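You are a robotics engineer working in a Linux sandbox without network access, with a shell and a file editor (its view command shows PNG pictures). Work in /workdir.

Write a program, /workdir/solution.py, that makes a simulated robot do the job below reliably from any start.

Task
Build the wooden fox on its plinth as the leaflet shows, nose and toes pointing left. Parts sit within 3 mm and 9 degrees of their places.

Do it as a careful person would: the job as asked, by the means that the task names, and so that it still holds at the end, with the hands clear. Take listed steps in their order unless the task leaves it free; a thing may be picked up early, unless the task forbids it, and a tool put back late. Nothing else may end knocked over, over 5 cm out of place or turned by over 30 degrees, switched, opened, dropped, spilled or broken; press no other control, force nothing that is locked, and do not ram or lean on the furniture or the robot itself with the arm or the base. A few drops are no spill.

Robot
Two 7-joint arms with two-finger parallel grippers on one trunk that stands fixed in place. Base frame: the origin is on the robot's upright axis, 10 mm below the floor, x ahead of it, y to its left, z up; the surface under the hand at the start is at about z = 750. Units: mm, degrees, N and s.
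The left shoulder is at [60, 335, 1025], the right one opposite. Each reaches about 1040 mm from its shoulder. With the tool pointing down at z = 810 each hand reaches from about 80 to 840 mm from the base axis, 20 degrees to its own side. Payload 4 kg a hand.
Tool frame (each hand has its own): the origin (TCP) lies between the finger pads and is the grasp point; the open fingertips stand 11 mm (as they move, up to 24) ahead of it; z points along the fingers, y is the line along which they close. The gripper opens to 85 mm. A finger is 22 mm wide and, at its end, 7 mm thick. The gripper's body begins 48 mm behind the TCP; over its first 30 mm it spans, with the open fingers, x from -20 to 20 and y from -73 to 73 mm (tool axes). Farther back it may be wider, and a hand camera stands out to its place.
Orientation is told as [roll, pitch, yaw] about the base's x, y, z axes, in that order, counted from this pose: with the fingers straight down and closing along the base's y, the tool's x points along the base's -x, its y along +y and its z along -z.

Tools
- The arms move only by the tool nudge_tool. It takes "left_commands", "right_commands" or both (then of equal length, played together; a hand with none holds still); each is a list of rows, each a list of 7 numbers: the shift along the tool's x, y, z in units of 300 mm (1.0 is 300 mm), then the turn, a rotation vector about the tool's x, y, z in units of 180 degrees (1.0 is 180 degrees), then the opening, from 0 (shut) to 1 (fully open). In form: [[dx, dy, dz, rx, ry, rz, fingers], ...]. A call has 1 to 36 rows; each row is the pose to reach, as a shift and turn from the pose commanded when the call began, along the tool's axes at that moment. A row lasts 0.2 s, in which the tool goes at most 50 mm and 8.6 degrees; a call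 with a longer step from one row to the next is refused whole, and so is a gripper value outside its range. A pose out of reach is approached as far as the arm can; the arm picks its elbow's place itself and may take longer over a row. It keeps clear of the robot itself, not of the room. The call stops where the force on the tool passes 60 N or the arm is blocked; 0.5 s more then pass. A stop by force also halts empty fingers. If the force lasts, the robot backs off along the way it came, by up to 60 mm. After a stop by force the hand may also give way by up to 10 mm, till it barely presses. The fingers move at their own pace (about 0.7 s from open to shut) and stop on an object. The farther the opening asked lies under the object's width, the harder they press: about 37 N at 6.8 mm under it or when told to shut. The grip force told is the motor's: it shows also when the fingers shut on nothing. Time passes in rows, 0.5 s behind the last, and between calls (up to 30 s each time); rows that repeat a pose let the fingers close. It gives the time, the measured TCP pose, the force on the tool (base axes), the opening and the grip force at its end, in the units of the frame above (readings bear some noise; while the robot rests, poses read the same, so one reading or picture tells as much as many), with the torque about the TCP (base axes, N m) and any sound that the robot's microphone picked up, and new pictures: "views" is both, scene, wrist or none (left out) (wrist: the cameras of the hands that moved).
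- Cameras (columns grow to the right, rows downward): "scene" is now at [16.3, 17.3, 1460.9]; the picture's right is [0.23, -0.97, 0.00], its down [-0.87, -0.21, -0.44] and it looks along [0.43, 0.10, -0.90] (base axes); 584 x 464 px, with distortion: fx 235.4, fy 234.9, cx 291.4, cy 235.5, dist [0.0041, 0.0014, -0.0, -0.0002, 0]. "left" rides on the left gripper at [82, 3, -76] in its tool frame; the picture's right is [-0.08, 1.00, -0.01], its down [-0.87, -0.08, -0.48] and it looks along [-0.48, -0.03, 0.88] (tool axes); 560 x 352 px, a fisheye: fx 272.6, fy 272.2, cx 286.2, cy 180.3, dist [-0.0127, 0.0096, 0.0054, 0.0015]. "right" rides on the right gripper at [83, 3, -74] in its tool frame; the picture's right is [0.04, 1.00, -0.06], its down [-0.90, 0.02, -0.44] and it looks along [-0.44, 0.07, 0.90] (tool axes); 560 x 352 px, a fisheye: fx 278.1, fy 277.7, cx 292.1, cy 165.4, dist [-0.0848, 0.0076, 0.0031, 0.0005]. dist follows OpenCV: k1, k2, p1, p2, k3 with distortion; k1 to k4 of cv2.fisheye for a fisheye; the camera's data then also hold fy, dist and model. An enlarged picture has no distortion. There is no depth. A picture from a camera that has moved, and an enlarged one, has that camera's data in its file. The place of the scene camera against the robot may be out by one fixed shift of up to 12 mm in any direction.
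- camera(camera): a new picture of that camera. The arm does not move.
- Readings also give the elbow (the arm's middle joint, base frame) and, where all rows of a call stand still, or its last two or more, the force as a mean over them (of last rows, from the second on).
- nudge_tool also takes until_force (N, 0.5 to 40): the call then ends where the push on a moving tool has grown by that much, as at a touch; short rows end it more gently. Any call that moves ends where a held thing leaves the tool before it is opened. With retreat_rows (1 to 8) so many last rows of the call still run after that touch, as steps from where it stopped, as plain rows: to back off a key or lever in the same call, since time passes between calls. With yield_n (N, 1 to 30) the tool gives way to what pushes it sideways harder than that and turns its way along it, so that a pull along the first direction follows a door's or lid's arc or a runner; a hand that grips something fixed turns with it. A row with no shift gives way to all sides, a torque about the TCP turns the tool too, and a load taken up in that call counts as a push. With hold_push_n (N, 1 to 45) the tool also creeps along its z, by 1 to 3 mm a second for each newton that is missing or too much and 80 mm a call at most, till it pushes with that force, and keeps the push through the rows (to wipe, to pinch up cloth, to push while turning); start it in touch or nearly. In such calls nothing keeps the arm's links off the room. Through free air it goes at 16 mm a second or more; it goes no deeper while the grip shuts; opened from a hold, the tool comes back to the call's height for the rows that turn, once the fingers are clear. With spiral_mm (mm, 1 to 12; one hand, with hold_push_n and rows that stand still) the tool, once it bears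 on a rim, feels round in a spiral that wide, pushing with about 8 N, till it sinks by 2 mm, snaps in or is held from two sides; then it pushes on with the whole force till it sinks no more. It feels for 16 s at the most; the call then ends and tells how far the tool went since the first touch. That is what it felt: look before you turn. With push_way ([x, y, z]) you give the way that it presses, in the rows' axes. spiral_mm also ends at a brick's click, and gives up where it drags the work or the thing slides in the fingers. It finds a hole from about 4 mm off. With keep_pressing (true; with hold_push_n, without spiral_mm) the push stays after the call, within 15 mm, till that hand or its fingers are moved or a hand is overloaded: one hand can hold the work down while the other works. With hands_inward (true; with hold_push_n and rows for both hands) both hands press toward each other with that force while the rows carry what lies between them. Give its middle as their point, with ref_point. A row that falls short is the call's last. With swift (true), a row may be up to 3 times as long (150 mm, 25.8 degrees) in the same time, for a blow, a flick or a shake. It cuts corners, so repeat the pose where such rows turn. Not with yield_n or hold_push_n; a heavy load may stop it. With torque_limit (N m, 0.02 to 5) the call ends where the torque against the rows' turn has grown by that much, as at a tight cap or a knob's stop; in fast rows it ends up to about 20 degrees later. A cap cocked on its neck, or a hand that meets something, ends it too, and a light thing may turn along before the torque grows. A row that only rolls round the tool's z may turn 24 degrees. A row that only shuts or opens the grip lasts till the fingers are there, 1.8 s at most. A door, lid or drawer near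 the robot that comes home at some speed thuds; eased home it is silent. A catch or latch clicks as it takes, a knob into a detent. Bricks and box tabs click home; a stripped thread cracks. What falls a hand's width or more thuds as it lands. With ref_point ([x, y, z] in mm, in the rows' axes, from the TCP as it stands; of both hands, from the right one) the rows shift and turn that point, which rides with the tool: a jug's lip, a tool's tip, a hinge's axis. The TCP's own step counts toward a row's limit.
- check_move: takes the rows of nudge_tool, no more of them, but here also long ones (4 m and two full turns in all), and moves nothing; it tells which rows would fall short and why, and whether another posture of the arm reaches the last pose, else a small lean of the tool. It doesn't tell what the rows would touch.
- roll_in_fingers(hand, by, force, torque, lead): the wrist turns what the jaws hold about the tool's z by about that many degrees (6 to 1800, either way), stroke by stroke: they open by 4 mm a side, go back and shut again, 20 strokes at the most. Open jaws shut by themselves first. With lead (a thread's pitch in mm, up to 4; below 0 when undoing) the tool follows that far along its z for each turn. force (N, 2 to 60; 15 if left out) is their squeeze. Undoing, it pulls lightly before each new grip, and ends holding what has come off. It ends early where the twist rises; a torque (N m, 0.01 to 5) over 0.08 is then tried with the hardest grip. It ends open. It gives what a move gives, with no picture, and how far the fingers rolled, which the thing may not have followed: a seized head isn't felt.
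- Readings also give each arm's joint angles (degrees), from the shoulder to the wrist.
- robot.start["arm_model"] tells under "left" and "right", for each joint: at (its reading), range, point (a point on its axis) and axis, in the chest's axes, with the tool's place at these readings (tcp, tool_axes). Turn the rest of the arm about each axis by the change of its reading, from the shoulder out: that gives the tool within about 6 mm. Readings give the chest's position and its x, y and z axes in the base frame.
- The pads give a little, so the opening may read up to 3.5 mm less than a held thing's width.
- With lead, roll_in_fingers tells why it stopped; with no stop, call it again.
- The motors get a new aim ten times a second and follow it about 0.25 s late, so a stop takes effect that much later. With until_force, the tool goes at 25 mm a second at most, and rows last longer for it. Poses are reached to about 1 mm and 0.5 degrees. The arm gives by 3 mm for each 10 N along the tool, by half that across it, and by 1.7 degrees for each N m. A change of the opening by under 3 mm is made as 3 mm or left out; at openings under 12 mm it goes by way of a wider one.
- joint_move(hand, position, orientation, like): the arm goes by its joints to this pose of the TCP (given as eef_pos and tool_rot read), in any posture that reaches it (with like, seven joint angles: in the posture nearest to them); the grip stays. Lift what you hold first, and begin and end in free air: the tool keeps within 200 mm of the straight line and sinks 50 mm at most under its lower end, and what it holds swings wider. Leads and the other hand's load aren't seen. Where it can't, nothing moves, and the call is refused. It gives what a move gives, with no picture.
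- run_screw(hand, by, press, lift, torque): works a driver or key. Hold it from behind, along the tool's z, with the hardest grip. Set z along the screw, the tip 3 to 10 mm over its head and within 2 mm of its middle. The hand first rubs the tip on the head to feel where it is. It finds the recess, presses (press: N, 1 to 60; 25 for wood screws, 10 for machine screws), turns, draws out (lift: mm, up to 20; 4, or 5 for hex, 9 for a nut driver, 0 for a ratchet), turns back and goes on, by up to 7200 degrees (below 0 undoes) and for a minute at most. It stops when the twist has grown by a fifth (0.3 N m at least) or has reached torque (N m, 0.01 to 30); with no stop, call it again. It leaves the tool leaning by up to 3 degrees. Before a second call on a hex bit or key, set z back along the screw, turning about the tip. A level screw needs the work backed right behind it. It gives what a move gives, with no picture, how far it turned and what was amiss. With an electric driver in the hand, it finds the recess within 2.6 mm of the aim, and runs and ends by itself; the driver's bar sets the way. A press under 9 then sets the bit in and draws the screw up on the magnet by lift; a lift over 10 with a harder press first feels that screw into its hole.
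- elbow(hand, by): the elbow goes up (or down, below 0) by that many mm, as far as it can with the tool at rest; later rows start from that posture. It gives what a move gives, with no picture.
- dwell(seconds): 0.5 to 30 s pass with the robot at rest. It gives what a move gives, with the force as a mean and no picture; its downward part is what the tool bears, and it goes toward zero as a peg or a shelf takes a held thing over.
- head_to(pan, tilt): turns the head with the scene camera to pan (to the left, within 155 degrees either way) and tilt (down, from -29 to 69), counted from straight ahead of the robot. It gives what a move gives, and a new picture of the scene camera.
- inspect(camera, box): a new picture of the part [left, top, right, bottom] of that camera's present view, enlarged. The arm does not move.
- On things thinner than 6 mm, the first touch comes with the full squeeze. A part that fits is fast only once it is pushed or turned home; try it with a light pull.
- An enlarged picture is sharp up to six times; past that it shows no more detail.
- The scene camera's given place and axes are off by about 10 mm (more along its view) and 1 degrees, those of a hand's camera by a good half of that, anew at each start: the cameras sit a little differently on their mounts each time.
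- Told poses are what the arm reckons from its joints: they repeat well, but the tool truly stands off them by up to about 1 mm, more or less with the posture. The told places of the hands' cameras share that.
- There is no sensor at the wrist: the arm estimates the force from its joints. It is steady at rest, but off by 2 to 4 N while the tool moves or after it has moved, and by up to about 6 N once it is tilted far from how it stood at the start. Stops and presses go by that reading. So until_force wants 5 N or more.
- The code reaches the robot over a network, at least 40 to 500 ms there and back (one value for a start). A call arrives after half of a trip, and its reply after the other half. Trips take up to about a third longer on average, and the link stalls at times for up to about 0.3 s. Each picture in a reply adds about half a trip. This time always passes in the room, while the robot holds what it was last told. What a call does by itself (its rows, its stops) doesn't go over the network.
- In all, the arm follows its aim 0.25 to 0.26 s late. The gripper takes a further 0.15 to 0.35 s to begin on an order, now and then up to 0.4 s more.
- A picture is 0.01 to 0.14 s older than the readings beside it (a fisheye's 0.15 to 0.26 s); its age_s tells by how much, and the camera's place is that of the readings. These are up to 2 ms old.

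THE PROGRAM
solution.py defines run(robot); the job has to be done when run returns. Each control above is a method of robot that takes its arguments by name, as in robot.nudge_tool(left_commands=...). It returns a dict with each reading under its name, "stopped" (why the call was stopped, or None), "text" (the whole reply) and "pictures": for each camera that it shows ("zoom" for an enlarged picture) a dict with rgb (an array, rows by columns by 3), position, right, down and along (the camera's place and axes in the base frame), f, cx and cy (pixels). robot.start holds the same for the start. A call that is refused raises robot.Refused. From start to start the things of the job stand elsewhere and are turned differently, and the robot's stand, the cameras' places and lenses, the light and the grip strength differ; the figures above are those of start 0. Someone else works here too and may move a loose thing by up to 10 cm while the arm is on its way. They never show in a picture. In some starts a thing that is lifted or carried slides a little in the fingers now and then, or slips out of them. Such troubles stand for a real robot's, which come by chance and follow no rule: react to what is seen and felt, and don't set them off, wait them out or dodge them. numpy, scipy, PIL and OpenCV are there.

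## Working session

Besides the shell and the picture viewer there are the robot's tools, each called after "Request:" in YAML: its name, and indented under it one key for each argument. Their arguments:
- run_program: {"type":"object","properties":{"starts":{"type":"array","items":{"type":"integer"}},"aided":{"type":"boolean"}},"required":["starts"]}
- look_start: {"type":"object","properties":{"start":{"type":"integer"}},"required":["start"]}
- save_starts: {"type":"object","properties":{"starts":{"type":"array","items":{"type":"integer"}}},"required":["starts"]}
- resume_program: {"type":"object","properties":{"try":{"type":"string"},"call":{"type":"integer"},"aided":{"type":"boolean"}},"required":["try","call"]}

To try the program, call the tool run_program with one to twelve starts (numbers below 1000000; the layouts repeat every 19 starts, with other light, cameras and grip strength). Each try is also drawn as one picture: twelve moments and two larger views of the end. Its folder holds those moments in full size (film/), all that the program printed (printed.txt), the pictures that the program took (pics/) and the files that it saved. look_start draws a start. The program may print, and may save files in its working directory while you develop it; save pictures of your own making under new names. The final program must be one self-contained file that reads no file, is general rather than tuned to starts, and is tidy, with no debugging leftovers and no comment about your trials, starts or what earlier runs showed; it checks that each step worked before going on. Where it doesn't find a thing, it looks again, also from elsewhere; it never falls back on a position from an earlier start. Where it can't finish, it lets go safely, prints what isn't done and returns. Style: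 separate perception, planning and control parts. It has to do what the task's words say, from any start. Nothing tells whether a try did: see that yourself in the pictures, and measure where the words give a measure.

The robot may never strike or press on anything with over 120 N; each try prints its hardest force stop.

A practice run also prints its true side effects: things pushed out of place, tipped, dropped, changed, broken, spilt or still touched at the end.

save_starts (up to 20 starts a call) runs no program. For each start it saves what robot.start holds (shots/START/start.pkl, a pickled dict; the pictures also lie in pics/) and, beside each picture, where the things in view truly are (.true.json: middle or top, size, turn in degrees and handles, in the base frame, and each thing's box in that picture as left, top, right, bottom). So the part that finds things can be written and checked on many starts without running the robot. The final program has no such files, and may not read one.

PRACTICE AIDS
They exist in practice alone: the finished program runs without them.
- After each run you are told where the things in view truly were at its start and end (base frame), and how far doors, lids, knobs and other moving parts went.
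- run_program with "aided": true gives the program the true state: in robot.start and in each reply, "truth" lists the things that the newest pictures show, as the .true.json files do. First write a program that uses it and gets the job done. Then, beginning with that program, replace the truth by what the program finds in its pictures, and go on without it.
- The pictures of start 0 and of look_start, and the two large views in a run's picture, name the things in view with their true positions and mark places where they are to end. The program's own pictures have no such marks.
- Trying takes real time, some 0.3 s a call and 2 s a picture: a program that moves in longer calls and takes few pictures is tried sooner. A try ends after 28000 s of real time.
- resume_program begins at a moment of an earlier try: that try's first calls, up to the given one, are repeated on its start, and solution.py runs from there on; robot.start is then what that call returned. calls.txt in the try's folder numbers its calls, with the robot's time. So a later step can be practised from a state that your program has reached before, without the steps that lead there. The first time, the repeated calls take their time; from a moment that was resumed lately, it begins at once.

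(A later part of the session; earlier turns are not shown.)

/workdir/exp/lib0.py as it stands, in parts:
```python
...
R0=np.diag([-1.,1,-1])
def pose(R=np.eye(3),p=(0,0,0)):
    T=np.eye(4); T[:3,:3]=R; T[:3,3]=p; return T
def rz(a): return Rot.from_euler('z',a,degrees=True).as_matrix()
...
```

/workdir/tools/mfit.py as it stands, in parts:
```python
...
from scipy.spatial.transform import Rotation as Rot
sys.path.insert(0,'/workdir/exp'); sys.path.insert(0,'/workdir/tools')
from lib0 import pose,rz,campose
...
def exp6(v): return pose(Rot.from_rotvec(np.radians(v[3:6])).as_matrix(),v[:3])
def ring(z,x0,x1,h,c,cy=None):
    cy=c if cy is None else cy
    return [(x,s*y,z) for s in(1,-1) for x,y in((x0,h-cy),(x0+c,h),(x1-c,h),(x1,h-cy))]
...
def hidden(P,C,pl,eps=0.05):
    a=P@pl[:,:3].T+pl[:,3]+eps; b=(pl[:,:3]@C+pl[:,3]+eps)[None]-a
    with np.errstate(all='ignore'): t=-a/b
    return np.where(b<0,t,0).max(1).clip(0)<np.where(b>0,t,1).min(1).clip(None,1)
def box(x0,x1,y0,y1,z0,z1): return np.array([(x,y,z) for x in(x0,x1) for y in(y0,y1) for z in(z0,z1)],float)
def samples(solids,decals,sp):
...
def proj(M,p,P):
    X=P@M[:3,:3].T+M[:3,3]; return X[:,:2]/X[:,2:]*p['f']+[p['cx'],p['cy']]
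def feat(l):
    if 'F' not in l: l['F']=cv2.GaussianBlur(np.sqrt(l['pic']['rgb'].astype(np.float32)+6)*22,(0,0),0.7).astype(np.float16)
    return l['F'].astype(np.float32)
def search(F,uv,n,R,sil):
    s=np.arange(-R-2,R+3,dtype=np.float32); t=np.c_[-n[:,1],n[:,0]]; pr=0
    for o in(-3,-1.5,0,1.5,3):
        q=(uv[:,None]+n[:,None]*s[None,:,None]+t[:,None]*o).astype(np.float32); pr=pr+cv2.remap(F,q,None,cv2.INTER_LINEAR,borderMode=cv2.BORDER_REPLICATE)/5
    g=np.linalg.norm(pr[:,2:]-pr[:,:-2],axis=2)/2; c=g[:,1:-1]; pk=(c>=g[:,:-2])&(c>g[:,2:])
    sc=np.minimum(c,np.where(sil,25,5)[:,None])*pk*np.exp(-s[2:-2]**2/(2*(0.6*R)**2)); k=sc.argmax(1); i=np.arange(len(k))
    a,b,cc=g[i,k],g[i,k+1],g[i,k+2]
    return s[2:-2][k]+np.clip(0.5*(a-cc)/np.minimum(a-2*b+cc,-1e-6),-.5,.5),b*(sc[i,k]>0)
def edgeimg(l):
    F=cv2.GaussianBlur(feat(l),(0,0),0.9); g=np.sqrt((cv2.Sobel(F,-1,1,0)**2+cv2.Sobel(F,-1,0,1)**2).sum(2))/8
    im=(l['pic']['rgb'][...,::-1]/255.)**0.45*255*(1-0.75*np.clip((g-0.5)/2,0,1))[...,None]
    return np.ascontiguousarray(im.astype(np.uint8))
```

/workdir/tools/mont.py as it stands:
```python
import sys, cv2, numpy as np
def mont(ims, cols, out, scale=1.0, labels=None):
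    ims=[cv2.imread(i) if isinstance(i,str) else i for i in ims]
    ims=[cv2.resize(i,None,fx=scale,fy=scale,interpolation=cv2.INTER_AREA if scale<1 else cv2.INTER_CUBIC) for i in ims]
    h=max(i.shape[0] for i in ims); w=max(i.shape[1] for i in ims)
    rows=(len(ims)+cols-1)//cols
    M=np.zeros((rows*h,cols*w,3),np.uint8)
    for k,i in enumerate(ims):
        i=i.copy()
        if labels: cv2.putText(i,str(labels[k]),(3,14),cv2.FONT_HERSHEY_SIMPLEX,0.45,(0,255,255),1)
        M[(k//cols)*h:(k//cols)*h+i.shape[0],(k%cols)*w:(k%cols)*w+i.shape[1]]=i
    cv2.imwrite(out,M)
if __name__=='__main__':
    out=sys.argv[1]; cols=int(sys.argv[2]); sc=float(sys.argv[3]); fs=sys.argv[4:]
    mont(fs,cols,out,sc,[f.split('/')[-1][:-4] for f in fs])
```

View /workdir/tmp/a.png

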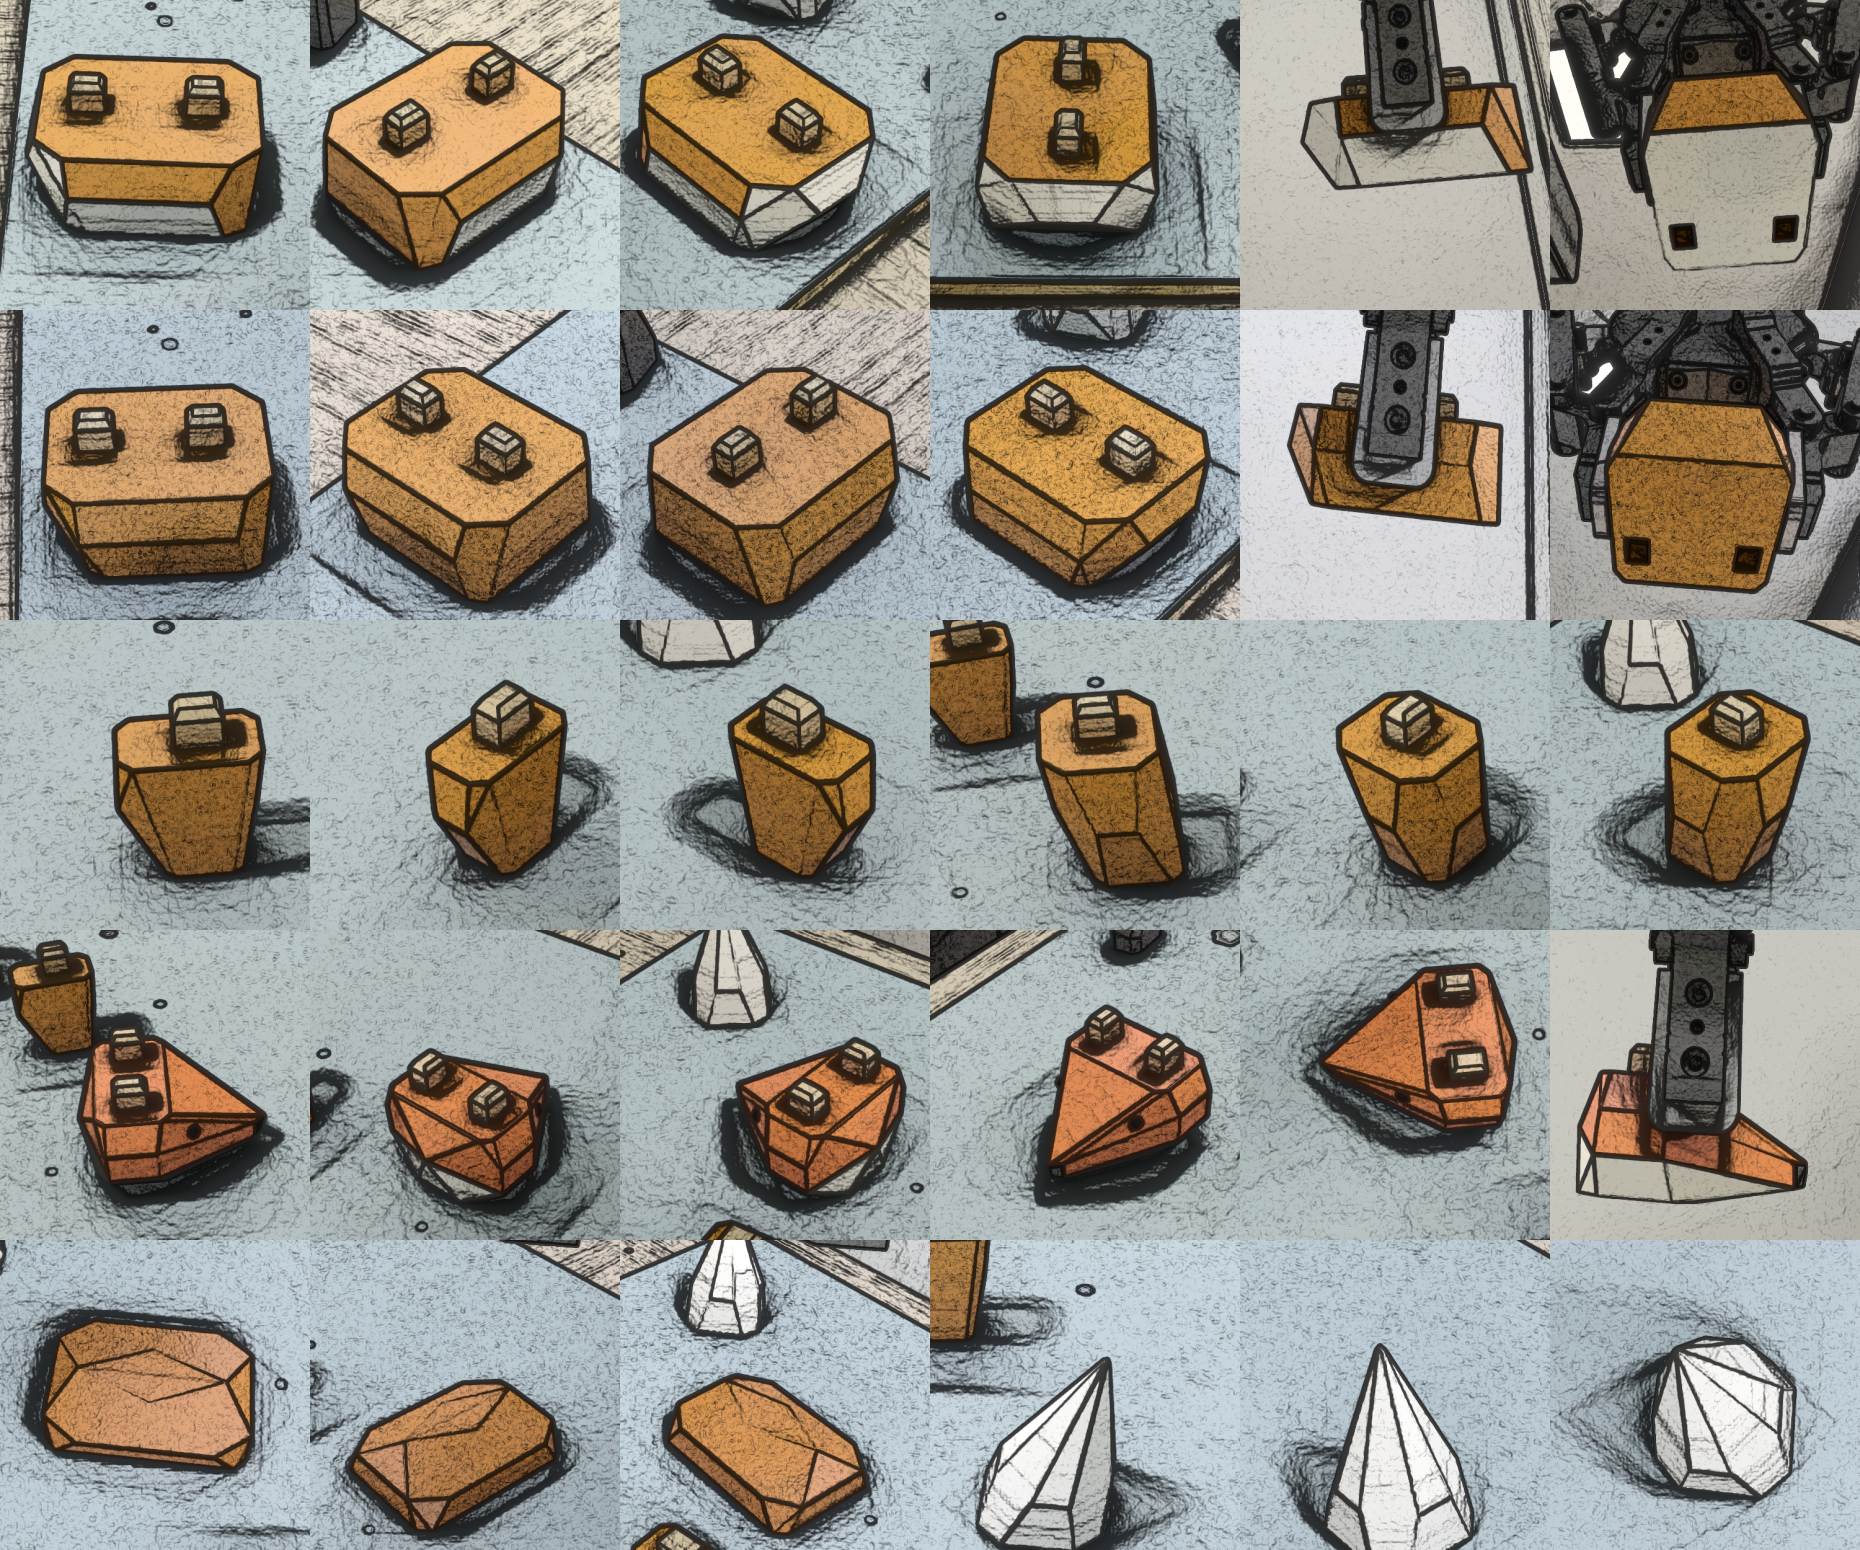

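```bash
cd /workdir; cat > tools/mfit2.py <<'E'
import sys; sys.path.insert(0,'/workdir/tools')
from mfit import *
from lib0 import R0
import json,os
D={k:pickle.load(open(f'/workdir/tmp/model{k}.pkl','rb')) for k in('6','25','25b')}
TR={'paw':('6',0,[409,319],-69,34),'foreleg':('6',1,[371,318],-75,44),'ear':('6',2,[577,177],-22,23),'neck':('6',3,[422,229],-157,34),'chest':('6',4,[373,154],-128,34),
'thigh':('6',6,[568,-287],-80,44),'tail':('6',7,[620,-237],113,56),'head':('6',8,[689,-438],71,34),'haunch':('25',0,[641,196],97,27),'back':('25b',0,[685,-76],-105,19.5),'tip':('25b',1,[446,-417],-137,20.5)}
def views(n):
    k,i,c,yw,gz=TR[n]; L=D[k]['log'][27*i:27*i+27]; h=L[0]['hand']; sg=1 if h=='left' else -1; y=sg*((sg*yw)%180)
    G=np.linalg.inv(pose(rz(y)@R0,[*c,742+gz]))@pose(rz(yw),[*c,742]); W=pose(rz(sg*90)@R0,[500,300 if sg>0 else -330,742+gz])@G
    out=[]
    for j,l in enumerate(L):
        if j in(0,1,14): continue
        if n=='ear' and j in (2,6,3,5): continue
        out.append(dict(l=l,j=j,held=j<14,cam=k[:2]+l['hand'],base=(l['tools'][h]@G if j<14 else W),X=D[k]['X'][l['hand']],holder=l['tools'][h]))
    return out
def tenon(x,y,z,t): return np.array([(x+a*l,y+b*w,z+h) for l,w,h in((t[0],t[1],0),(t[0],t[1],t[2]),(t[0]-t[4],t[1]-t[4],t[3])) for a in(1,-1) for b in(1,-1)])
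def build(m):
    V=[];H=max(r[0] for r in m['r'])
    for r in m['r']: V+=ring(*r)
    for p in m.get('p',[]): V+=[(p[0],p[1],p[2]),(p[0],-p[1],p[2])]
    for p in m.get('b',[]): V+=[(x,s*p[2],p[3]) for x in p[:2] for s in(1,-1)]
    for p in m.get('a',[]): V+=[(p[0],0,p[1])]
    V=np.array(V,float); V[:8,2]=0
    S=[V]; ex=lambda q:[(q[0],0)] if len(q)==1 else [(q[0],q[1]),(q[0],-q[1])]
    for q in m.get('t',[]): S+=[tenon(x,y,H,m['T'][0]) for x,y in ex(q)]
    Dc=[np.array([(x+a*m['S'][0][0],y+b*m['S'][0][1],0) for a,b in((1,1),(1,-1),(-1,-1),(-1,1))]) for q in m['s'] for x,y in ex(q)]
    return S,Dc
def flat(m): return np.array([v for k in m for r in m[k] for v in r],float)
def unflat(m,x):
    it=iter(x); return {k:[[float(next(it)) for v in r] for r in m[k]] for k in m}
def allv(m):
    S,Dc=build(m); return np.vstack(S+Dc)
HE=pickle.load(open('/workdir/tmp/he.pkl','rb')) if os.path.exists('/workdir/tmp/he.pkl') else {}
def Mof(v,grp,d,H):
    c=pose(p=[0,0,H/2]); M=np.linalg.inv(v['l']['tool']@v['X']@exp6(HE.get(v['cam'],np.zeros(6))))@v['base']@c@exp6(grp[int(v['held'])])@exp6(d)@np.linalg.inv(c)
    return M
def visible(v,M,V,sm,W):
    a,b,t,N,S,PL=sm; P=V[a]*(1-t)+V[b]*t; C=np.linalg.inv(M)[:3,3]; e=C-P; e/=np.linalg.norm(e,axis=1)[:,None]
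    c=np.einsum('ijk,ik->ij',N,e); sil=(c.min(1)<=0)&(c.max(1)>0); ok=(sil&((c.max(1)>0.02)))|(c.min(1)>0.15)
    ok&=~((S>0)&(N[:,:,2].min(1)<-0.9))
    for k,pl in enumerate(PL): ok&=~(hidden(P,C,pl)&(S!=k))
    if v['held']:
        Tt=np.linalg.inv(v['holder'])@v['l']['tool']@v['X']@exp6(HE.get(v['cam'],np.zeros(6)))@M; Pt=P@Tt[:3,:3].T+Tt[:3,3]; Ct=Tt[:3,:3]@C+Tt[:3,3]
        for s in(1,-1): ok&=~hidden(Pt,Ct,ConvexHull(box(-12.5,12.5,s*(W/2-2),s*(W/2+14),-60,24.5)).equations)
    uv=proj(M,v['l']['pic'],P); d=proj(M,v['l']['pic'],P+0.01*(V[b]-V[a]))-uv; d/=np.linalg.norm(d,axis=1)[:,None]+1e-12
    ok&=(uv>4).all(1)&(uv<555).all(1)
    return ok,sil,uv,np.c_[d[:,1],-d[:,0]]
def fit(n,m,sched,st=None,jit=(0.35,0.1),shift=False,pw=3.):
    vs=views(n); V=allv(m); H=build(m)[0][0][:,2].max(); W=np.ptp(V[:,1]); sp=max(0.8,np.ptp(V,axis=0).max()/40)
    grp,dv=st if st else (np.zeros((2,6)),np.zeros((len(vs),6))); x0=flat(m)
    if shift:
        sm=samples(*build(m),sp)
        for i,v in enumerate(vs):
            M=Mof(v,grp,dv[i],H); ok,sil,uv,nn=visible(v,M,V,sm,W); F=cv2.GaussianBlur(feat(v['l']),(0,0),2.5); gx,gy=cv2.Sobel(F,-1,1,0)/8,cv2.Sobel(F,-1,0,1)/8
            k=ok&sil; sh=np.mgrid[-shift:shift+1:3,-shift:shift+1:3].reshape(2,-1).T; q=np.clip(np.round(uv[k][None]+sh[:,None]).astype(int),0,559)
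            g=np.linalg.norm(gx[q[...,1],q[...,0]]*nn[k][:,:1]+gy[q[...,1],q[...,0]]*nn[k][:,1:],axis=2); s=sh[np.sqrt(np.minimum(g,8)).mean(1).argmax()]
            dv[i,:3]+=M[:3,:3].T@np.r_[s*M[2,3]/v['l']['pic']['f'],0]
    for R,free in sched:
        x=flat(m); V=allv(m); sm=samples(*build(m),sp); a,b,t=sm[:3]; nx=len(x); N=nx+12+6*len(vs); A=np.zeros((N,N)); B=np.zeros(N)
        dV=np.array([(allv(unflat(m,x+1e-3*e))-V)/1e-3 for e in np.eye(nx)]); res=[]
        for i,v in enumerate(vs):
            M=Mof(v,grp,dv[i],H); ok,sil,uv,nn=visible(v,M,V,sm,W); p=v['l']['pic']
            if ok.sum()<5: continue
            uv,nn=uv[ok],nn[ok]; r,g=search(feat(v['l']),uv,nn,R,sil[ok]); P=(V[a]*(1-t)+V[b]*t)[ok]
            J3=np.stack([((proj(M,p,P+1e-3*e)-uv)*nn).sum(1)/1e-3 for e in np.eye(3)],1)
            J=np.zeros((len(r),N)); J[:,:nx]=np.einsum('kij,ij->ik',(dV[:,a[ok]]*(1-t[ok])+dV[:,b[ok]]*t[ok]),J3)
            J6=np.c_[J3,np.cross(P-[0,0,H/2],J3)*np.pi/180]; o=nx+6*v['held']; J[:,o:o+6]=J6; J[:,nx+12+6*i:nx+18+6*i]=J6
            w=np.clip((g-0.8)/3,0,1)/(1+(r/max(0.7,R/4))**2)/max(1,R/3)**2*0.3; A+=J.T@(J*w[:,None]); B+=J.T@(w*r); res+=list(np.abs(r[g>2]))
        sv=np.concatenate([[jit[0]*(2 if v['held'] else 1)]*3+[jit[1]*(5 if v['held'] else 1)]*3 for v in vs])
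        pr=1/np.r_[[pw if free else 1e-3]*nx,[5,5,1,.1,.1,5],[5]*6,sv]**2; cur=np.r_[(x-x0)*free,grp.ravel(),dv.ravel()]
        d=np.linalg.solve(A+np.diag(pr)+np.diag(np.r_[[1.]*nx,np.zeros(N-nx)]),B-pr*cur); m=unflat(m,x+d[:nx]); grp=grp+d[nx:nx+12].reshape(2,6); dv=dv+d[nx+12:].reshape(-1,6)
    return m,(grp,dv),np.median(res),np.mean(np.array(res)>1.2)
def overlay(n,m,st,js,mg=30):
    vs=views(n); V=allv(m); H=build(m)[0][0][:,2].max(); sm=samples(*build(m),0.7); out=[]
    for i,v in enumerate(vs):
        if v['j'] not in js: continue
        ok,sil,uv,nn=visible(v,Mof(v,st[0],st[1][i],H),V,sm,np.ptp(V[:,1])); im=edgeimg(v['l'])
        for q in uv[ok]: cv2.circle(im,(int(q[0]*8),int(q[1]*8)),12,(0,255,0),-1,cv2.LINE_AA,3)
        out.append(np.ascontiguousarray(im[mg:-mg,mg:-mg][::-1,::-1]))
    return out
def fmt(m): return str({k:[[round(v,2) for v in r] for r in m[k]] for k in m}).replace(' ','')
E
cat > tmp/g0.py <<'E'
T=dict(T=[[5.,3.4,5.5,8,1]]); S=dict(S=[[5.3,3.7]])
G={
'paw':dict(r=[[0,-13,13,8,3.5],[32,-3,13,8,2]],p=[[-12.7,4.5,7],[-10,7.5,7]],t=[[5]],s=[[5]],**T,**S),
'foreleg':dict(r=[[0,-8.5,8.5,7.5,2],[36,-11,11,8.5,2.5]],t=[[0]],s=[[0]],**T,**S),
'ear':dict(r=[[0,-8,8,8,1.5],[12,-8,8,8.5,1.5],[32,-.6,.6,.6,.2]],s=[[0]],**S),
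'neck':dict(r=[[0,-13,18.5,16,5],[32,-17,13,15,5]],b=[[-7,7,18,15]],p=[[-18.5,4,16]],t=[[-2]],s=[[2]],**T,**S),
'chest':dict(r=[[0,-28,35,25,4],[32,-31,33,22,8]],b=[[-22,24,27,17]],p=[[-35,8,17]],t=[[-16],[17]],s=[[-8,17]],**T,**S),
'haunch':dict(r=[[0,-31,25,25,4],[32,-29,29,22,8]],b=[[-23,22,27,18]],p=[[31.5,10,18]],t=[[-15],[15]],s=[[10,17]],**T,**S),
'thigh':dict(r=[[0,-13,5,8.5,2],[36,-15.5,14,8.5,3]],p=[[15.5,5,24]],t=[[-3]],s=[[-3]],**T,**S),
'tail':dict(r=[[0,-19,7,13,4],[48,-10,19,15.5,7]],b=[[-4,7,17,24]],p=[[16,6,26]],t=[[5]],s=[[-6]],**T,**S),
'head':dict(r=[[0,0,30,15,5],[36,6,28,21,3]],b=[[10,25,26,12],[10,25,26,24]],p=[[-32.5,2,9],[-32.5,2,14]],a=[[32.5,19]],t=[[17,13]],s=[[16]],**T,**S),
'back':dict(r=[[0,-34,34,23,5],[10,-32,32,20,7]],p=[[0,8,18]],a=[[-22,19],[22,19]],s=[[-17],[17]],**S),
'tip':dict(r=[[0,-14,15,15.5,7],[12,-9,16,15.5,7],[44,14,15,.5,.2]],s=[[0]],**S),
}
E
cat > tmp/f1.py <<'E'
import sys; sys.path[:0]=['/workdir/tools','/workdir/tmp']
from mfit2 import *
import mfit2
from g0 import G
from scipy.optimize import least_squares
HE.clear(); obs=[]
for n in ('paw','foreleg','neck','thigh','tail','haunch','back','tip','chest'):
    m,st,a,b=fit(n,G[n],[(14,0),(10,0),(8,0)],jit=(5,0.3),shift=90); H=build(m)[0][0][:,2].max(); print(n,a,b)
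    for i,v in enumerate(views(n)): obs.append((n,v,proj(Mof(v,st[0],st[1][i],H),v['l']['pic'],np.array([[0,0,H/2]]))[0],H))
cams=sorted({o[1]['cam'] for o in obs}); gs=sorted({(o[0],o[1]['held']) for o in obs})
def f(x):
    he={c:exp6(x[6*i:6*i+6]) for i,c in enumerate(cams)}; g=x[24:].reshape(-1,3)
    return np.r_[np.concatenate([(proj(np.linalg.inv(v['l']['tool']@v['X']@he[v['cam']])@v['base'],v['l']['pic'],np.array([[0,0,H/2]])+g[gs.index((n,v['held']))])[0]-uv)/3 for n,v,uv,H in obs]),x[:24]/np.tile([5,5,5,.6,.6,.6],4),np.concatenate([g[i]/([3,3,3] if k[1] else [3,3,.5]) for i,k in enumerate(gs)])]
r=least_squares(f,np.zeros(24+3*len(gs)),loss='cauchy'); print(np.median(np.abs(r.fun))*3)
he={c:r.x[6*i:6*i+6] for i,c in enumerate(cams)}; print({c:v.round(2) for c,v in he.items()}); pickle.dump(he,open('/workdir/tmp/he.pkl','wb'))
E
time python3 tmp/f1.py
cat > tmp/f2.py <<'E'
import sys; sys.path[:0]=['/workdir/tools','/workdir/tmp']
from mfit2 import *
from g0 import G
ims=[]
for n in sys.argv[2:]:
    m,st,a,b=fit(n,G[n],[(14,0),(14,0),(14,1),(14,1),(10,1),(10,1),(8,1),(8,1),(6,1),(4,1),(3,1),(3,1)],shift=60); print(n,round(a,2),round(b,2),fmt(m))
    pickle.dump((m,st),open(f'/workdir/tmp/m_{n}.pkl','wb')); ims+=overlay(n,m,st,eval(sys.argv[1]))
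mont(ims,6,'/workdir/tmp/a.png',0.62)
E
time python3 tmp/f2.py 6,10,16,20,23,24 paw foreleg ear neck chest
```

```text
paw 1.7723203 0.6218598501542529
foreleg 1.4016881 0.5620672601384767
neck 2.0379872 0.6632083000798085
thigh 2.608593 0.7446584938704028
tail 2.2553918 0.7035889491350374
haunch 1.9796228 0.6445546600537301
back 2.1452498 0.6643598615916955
tip 2.826735 0.7439241256668643
chest 2.1392562 0.6554234409123999
1.9306497883934242
{'25left': array([-0.78, -5.89,  5.58, -3.23, -0.04, -0.14]), '25right': array([ 0.84,  0.3 , -7.66, -0.63, -0.39, -0.26]), '6left': array([-3.48, -2.62,  4.08, -1.03,  0.02,  0.06]), '6right': array([ 4.65,  5.32, -5.82,  2.52,  0.67,  0.13])}
paw 0.83 0.35 {'r':[[0.0,-13.11,12.42,7.93,3.15],[30.4,-2.84,12.98,7.8,1.73]],'p':[[-13.01,4.39,7.15],[-10.14,7.8,7.04]],'t':[[5.1]],'s':[[4.73]],'T':[[5.0,3.5,5.75,7.85,1.36]],'S':[[5.26,3.8]]}
foreleg 0.68 0.32 {'r':[[0.0,-8.25,8.29,7.85,2.19],[34.21,-10.92,11.03,8.46,2.03]],'t':[[0.05]],'s':[[0.05]],'T':[[5.02,3.5,5.85,7.96,1.36]],'S':[[5.13,3.64]]}
ear 0.79 0.35 {'r':[[0.0,-7.98,7.88,8.01,1.52],[10.92,-7.63,7.61,8.4,1.1],[29.81,-0.2,0.08,0.75,0.48]],'s':[[-0.07]],'S':[[5.11,3.59]]}
neck 0.81 0.35 {'r':[[0.0,-12.13,18.45,16.79,4.97],[28.94,-17.91,13.75,15.9,5.04]],'b':[[-7.05,5.16,17.83,13.92]],'p':[[-18.34,2.7,13.77]],'t':[[-2.0]],'s':[[2.78]],'T':[[5.01,3.5,5.53,7.6,1.36]],'S':[[5.13,3.62]]}
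chest 1.05 0.45 {'r':[[0.0,-25.95,33.96,25.53,2.92],[29.7,-31.31,34.02,23.2,8.16]],'b':[[-21.78,22.97,26.44,16.79]],'p':[[-35.18,7.83,16.11]],'t':[[-16.65],[17.02]],'s':[[-7.62,17.89]],'T':[[4.91,3.38,7.58,7.84,1.31]],'S':[[4.44,3.62]]}
real	0m25.579s
user	0m31.066s
sys	0m0.925s

real	0m11.557s
user	0m17.401s
sys	0m0.441s
```

View /workdir/tmp/a.png

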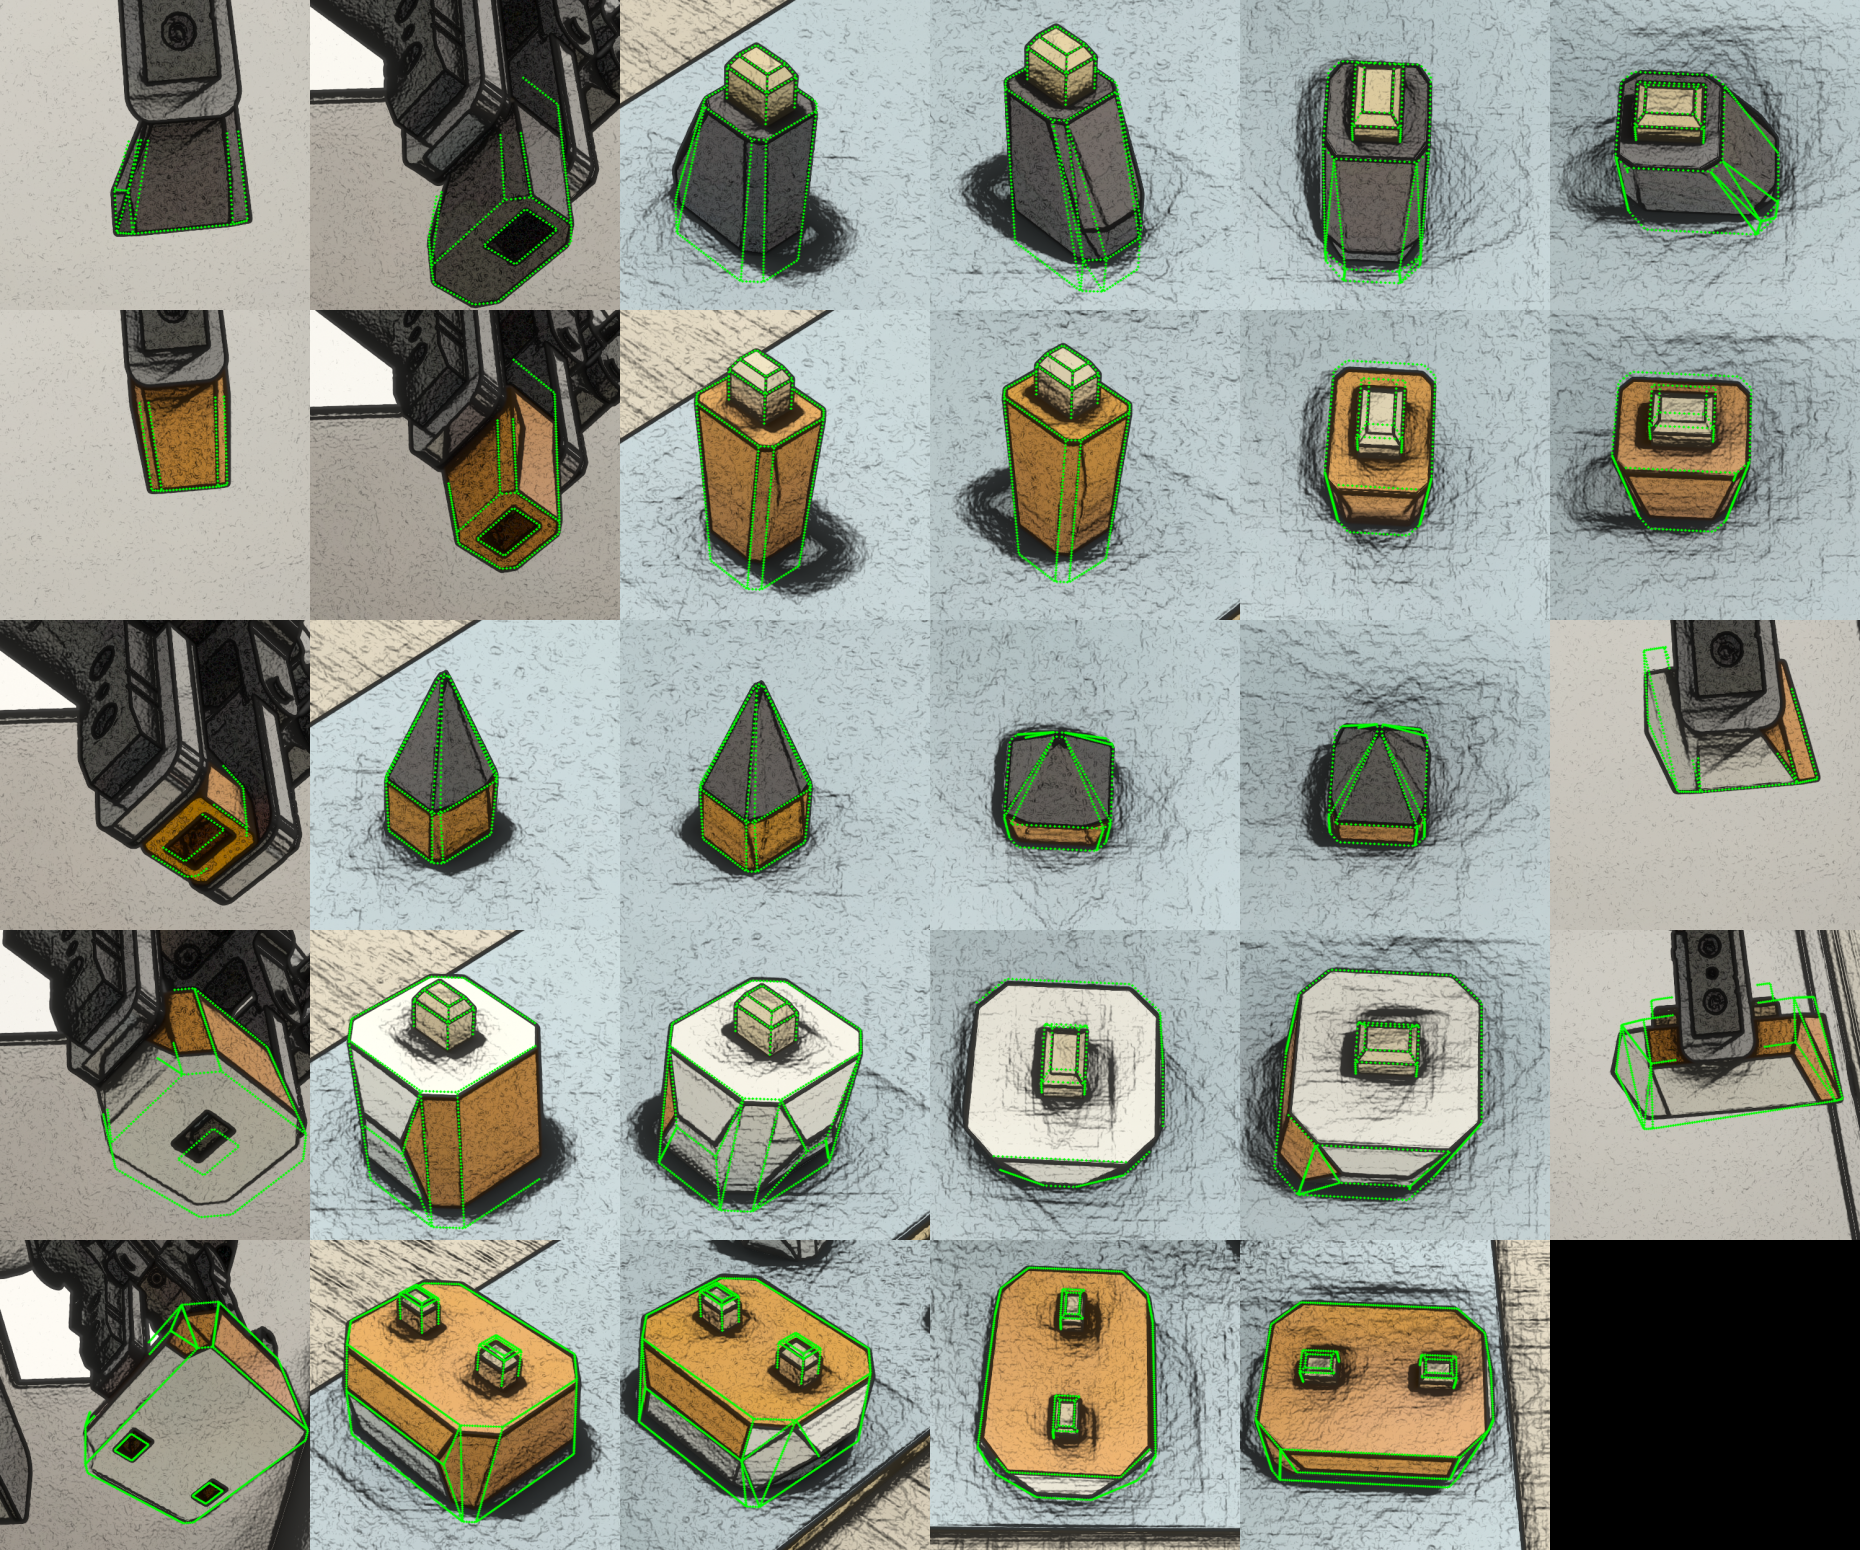

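```bash
cd /workdir; cat > tmp/g0.py <<'E'
T=dict(T=[[5.,3.5,5.8,8,1.35]]); S=dict(S=[[5.15,3.65]])
G={
'paw':dict(r=[[0,-13,12.5,8,3.1],[24,-3,13,7.8,1.8]],p=[[-13,4.5,6],[-10,7.8,6]],t=[[5]],s=[[5]],**T,**S),
'foreleg':dict(r=[[0,-8.2,8.2,7.9,2],[28,-11,11,8.5,2]],b=[[-10,10,4,14]],t=[[0]],s=[[0]],**T,**S),
'ear':dict(r=[[0,-8,8,7.5,1.5],[11,-8,8,8.5,1.2,3],[32,-.5,.5,.7,.2]],s=[[0]],**S),
'neck':dict(r=[[0,-12,18.5,16.5,5],[24,-18,14,16,5]],b=[[-7,5,18,11]],p=[[-18.5,4,12]],t=[[-2]],s=[[2.8]],**T,**S),
'chest':dict(r=[[0,-26,35,25.5,3],[24,-31,33,23,8]],b=[[-22,23,27,13]],p=[[-35,8,13]],t=[[-16.5],[17]],s=[[-7.6,18]],**T,**S),
'haunch':dict(r=[[0,-31,25,25.5,3],[24,-29,29,23,8]],b=[[-23,22,27,13]],p=[[31.5,10,13]],t=[[-15],[15]],s=[[10,18]],**T,**S),
'thigh':dict(r=[[0,-13,5,8,2],[28,-15.5,14,8.5,3]],p=[[15.5,5,17]],t=[[-3]],s=[[-3]],**T,**S),
'tail':dict(r=[[0,-19,7,13,4],[40,-10,19,15.5,7]],b=[[-4,7,17,21]],p=[[16,6,22]],t=[[5]],s=[[-6]],**T,**S),
'head':dict(r=[[0,0,30,15,5],[28,6,28,21,3]],b=[[10,25,26,9],[10,25,26,19]],p=[[-32.5,2,7],[-32.5,2,12]],a=[[32.5,15]],t=[[17,13]],s=[[16]],**T,**S),
'back':dict(r=[[0,-34,34,23,5],[10,-32,32,20,7]],p=[[0,8,18]],a=[[-22,19],[22,19]],s=[[-17],[17]],**S),
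'tip':dict(r=[[0,-14,15,15.5,7],[12,-9,16,15.5,7],[44,14,15,.5,.2]],s=[[0]],**S),
}
E
export OMP_NUM_THREADS=1; python3 tmp/f1.py | tail -2; sed -i 's/6,.\/workdir\/tmp\/a.png.,0.62/8,"\/workdir\/tmp\/a.png",0.48/' tmp/f2.py; python3 tmp/f2.py 6,10,16,24 paw foreleg neck chest haunch thigh tail head back tip ear
```

```text
1.5308401005218097
{'25left': array([-1.58,  1.05,  4.94, -0.16,  0.12, -0.24]), '25right': array([-0.38, -3.5 , -5.27, -1.71, -0.02, -0.07]), '6left': array([-2.62,  2.02,  5.26,  1.26, -0.23,  0.01]), '6right': array([ 7.48, -6.53, -8.25, -0.22, -0.37,  0.07])}
paw 0.43 0.18 {'r':[[0.0,-13.17,12.72,7.96,3.16],[23.88,-3.13,12.67,7.94,2.03]],'p':[[-13.15,4.11,7.04],[-10.13,7.98,6.71]],'t':[[4.73]],'s':[[4.9]],'T':[[5.03,3.54,6.15,8.13,1.44]],'S':[[5.28,3.72]]}
foreleg 0.34 0.13 {'r':[[0.0,-8.41,8.43,8.1,2.27],[27.78,-10.91,10.97,8.48,2.01]],'b':[[-10.92,10.97,4.54,16.56]],'t':[[0.04]],'s':[[0.02]],'T':[[5.03,3.54,6.22,8.22,1.43]],'S':[[5.19,3.68]]}
neck 0.3 0.1 {'r':[[0.0,-12.78,18.27,16.98,5.04],[23.69,-17.64,14.23,15.95,5.01]],'b':[[-6.78,5.33,17.99,11.97]],'p':[[-18.66,3.93,11.93]],'t':[[-1.68]],'s':[[2.3]],'T':[[5.02,3.52,6.25,8.23,1.42]],'S':[[5.2,3.66]]}
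chest 0.45 0.23 {'r':[[0.0,-23.84,33.74,25.88,2.74],[23.85,-31.41,34.78,23.92,8.27]],'b':[[-21.55,20.56,26.97,13.13]],'p':[[-35.5,7.92,12.89]],'t':[[-16.62],[17.37]],'s':[[-7.13,18.16]],'T':[[5.05,3.54,6.26,8.29,1.41]],'S':[[4.97,3.64]]}
haunch 0.25 0.13 {'r':[[0.0,-29.54,21.56,26.01,3.37],[23.51,-31.09,30.45,24.03,8.04]],'b':[[-21.05,22.31,26.98,12.67]],'p':[[32.29,9.95,12.43]],'t':[[-13.62],[16.43]],'s':[[6.76,18.05]],'T':[[5.05,3.55,6.22,8.26,1.41]],'S':[[4.97,3.75]]}
thigh 0.56 0.28 {'r':[[0.0,-12.62,7.03,8.02,2.38],[27.41,-16.69,13.23,8.47,3.1]],'p':[[14.12,4.95,16.79]],'t':[[-1.56]],'s':[[-2.49]],'T':[[5.63,3.56,6.22,8.23,1.43]],'S':[[5.42,3.72]]}
tail 0.28 0.1 {'r':[[0.0,-18.72,8.24,11.97,4.02],[39.62,-10.8,19.17,15.98,6.07]],'b':[[-4.81,6.18,16.93,21.77]],'p':[[17.13,4.94,21.8]],'t':[[4.19]],'s':[[-5.89]],'T':[[5.08,3.55,6.2,8.24,1.4]],'S':[[5.24,3.7]]}
head 0.38 0.17 {'r':[[0.0,-0.8,30.33,16.07,6.01],[27.84,3.41,27.53,22.04,3.01]],'b':[[8.53,25.35,25.92,8.91],[8.58,25.31,25.91,18.97]],'p':[[-30.41,1.87,5.32],[-29.99,0.38,10.92]],'a':[[34.34,14.7]],'t':[[15.46,13.03]],'s':[[16.29]],'T':[[5.06,3.55,6.14,8.19,1.38]],'S':[[5.25,3.76]]}
back 0.57 0.28 {'r':[[0.0,-33.83,33.89,22.78,4.0],[10.03,-33.8,33.79,21.88,8.38]],'p':[[-0.11,8.94,18.01]],'a':[[-23.97,18.99],[24.01,18.99]],'s':[[-17.93],[18.05]],'S':[[5.21,3.7]]}
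tip 0.66 0.3 {'r':[[0.0,-14.34,15.42,15.85,6.04],[11.45,-10.66,16.47,14.85,9.37],[39.79,13.02,13.22,0.04,0.18]],'s':[[0.44]],'S':[[5.21,3.14]]}
ear 0.48 0.19 {'r':[[0.0,-8.12,8.01,8.48,1.72],[10.91,-8.08,8.0,8.47,1.74,3.99],[30.21,-0.48,0.45,0.66,-0.0]],'s':[[-0.07]],'S':[[5.2,3.67]]}
```

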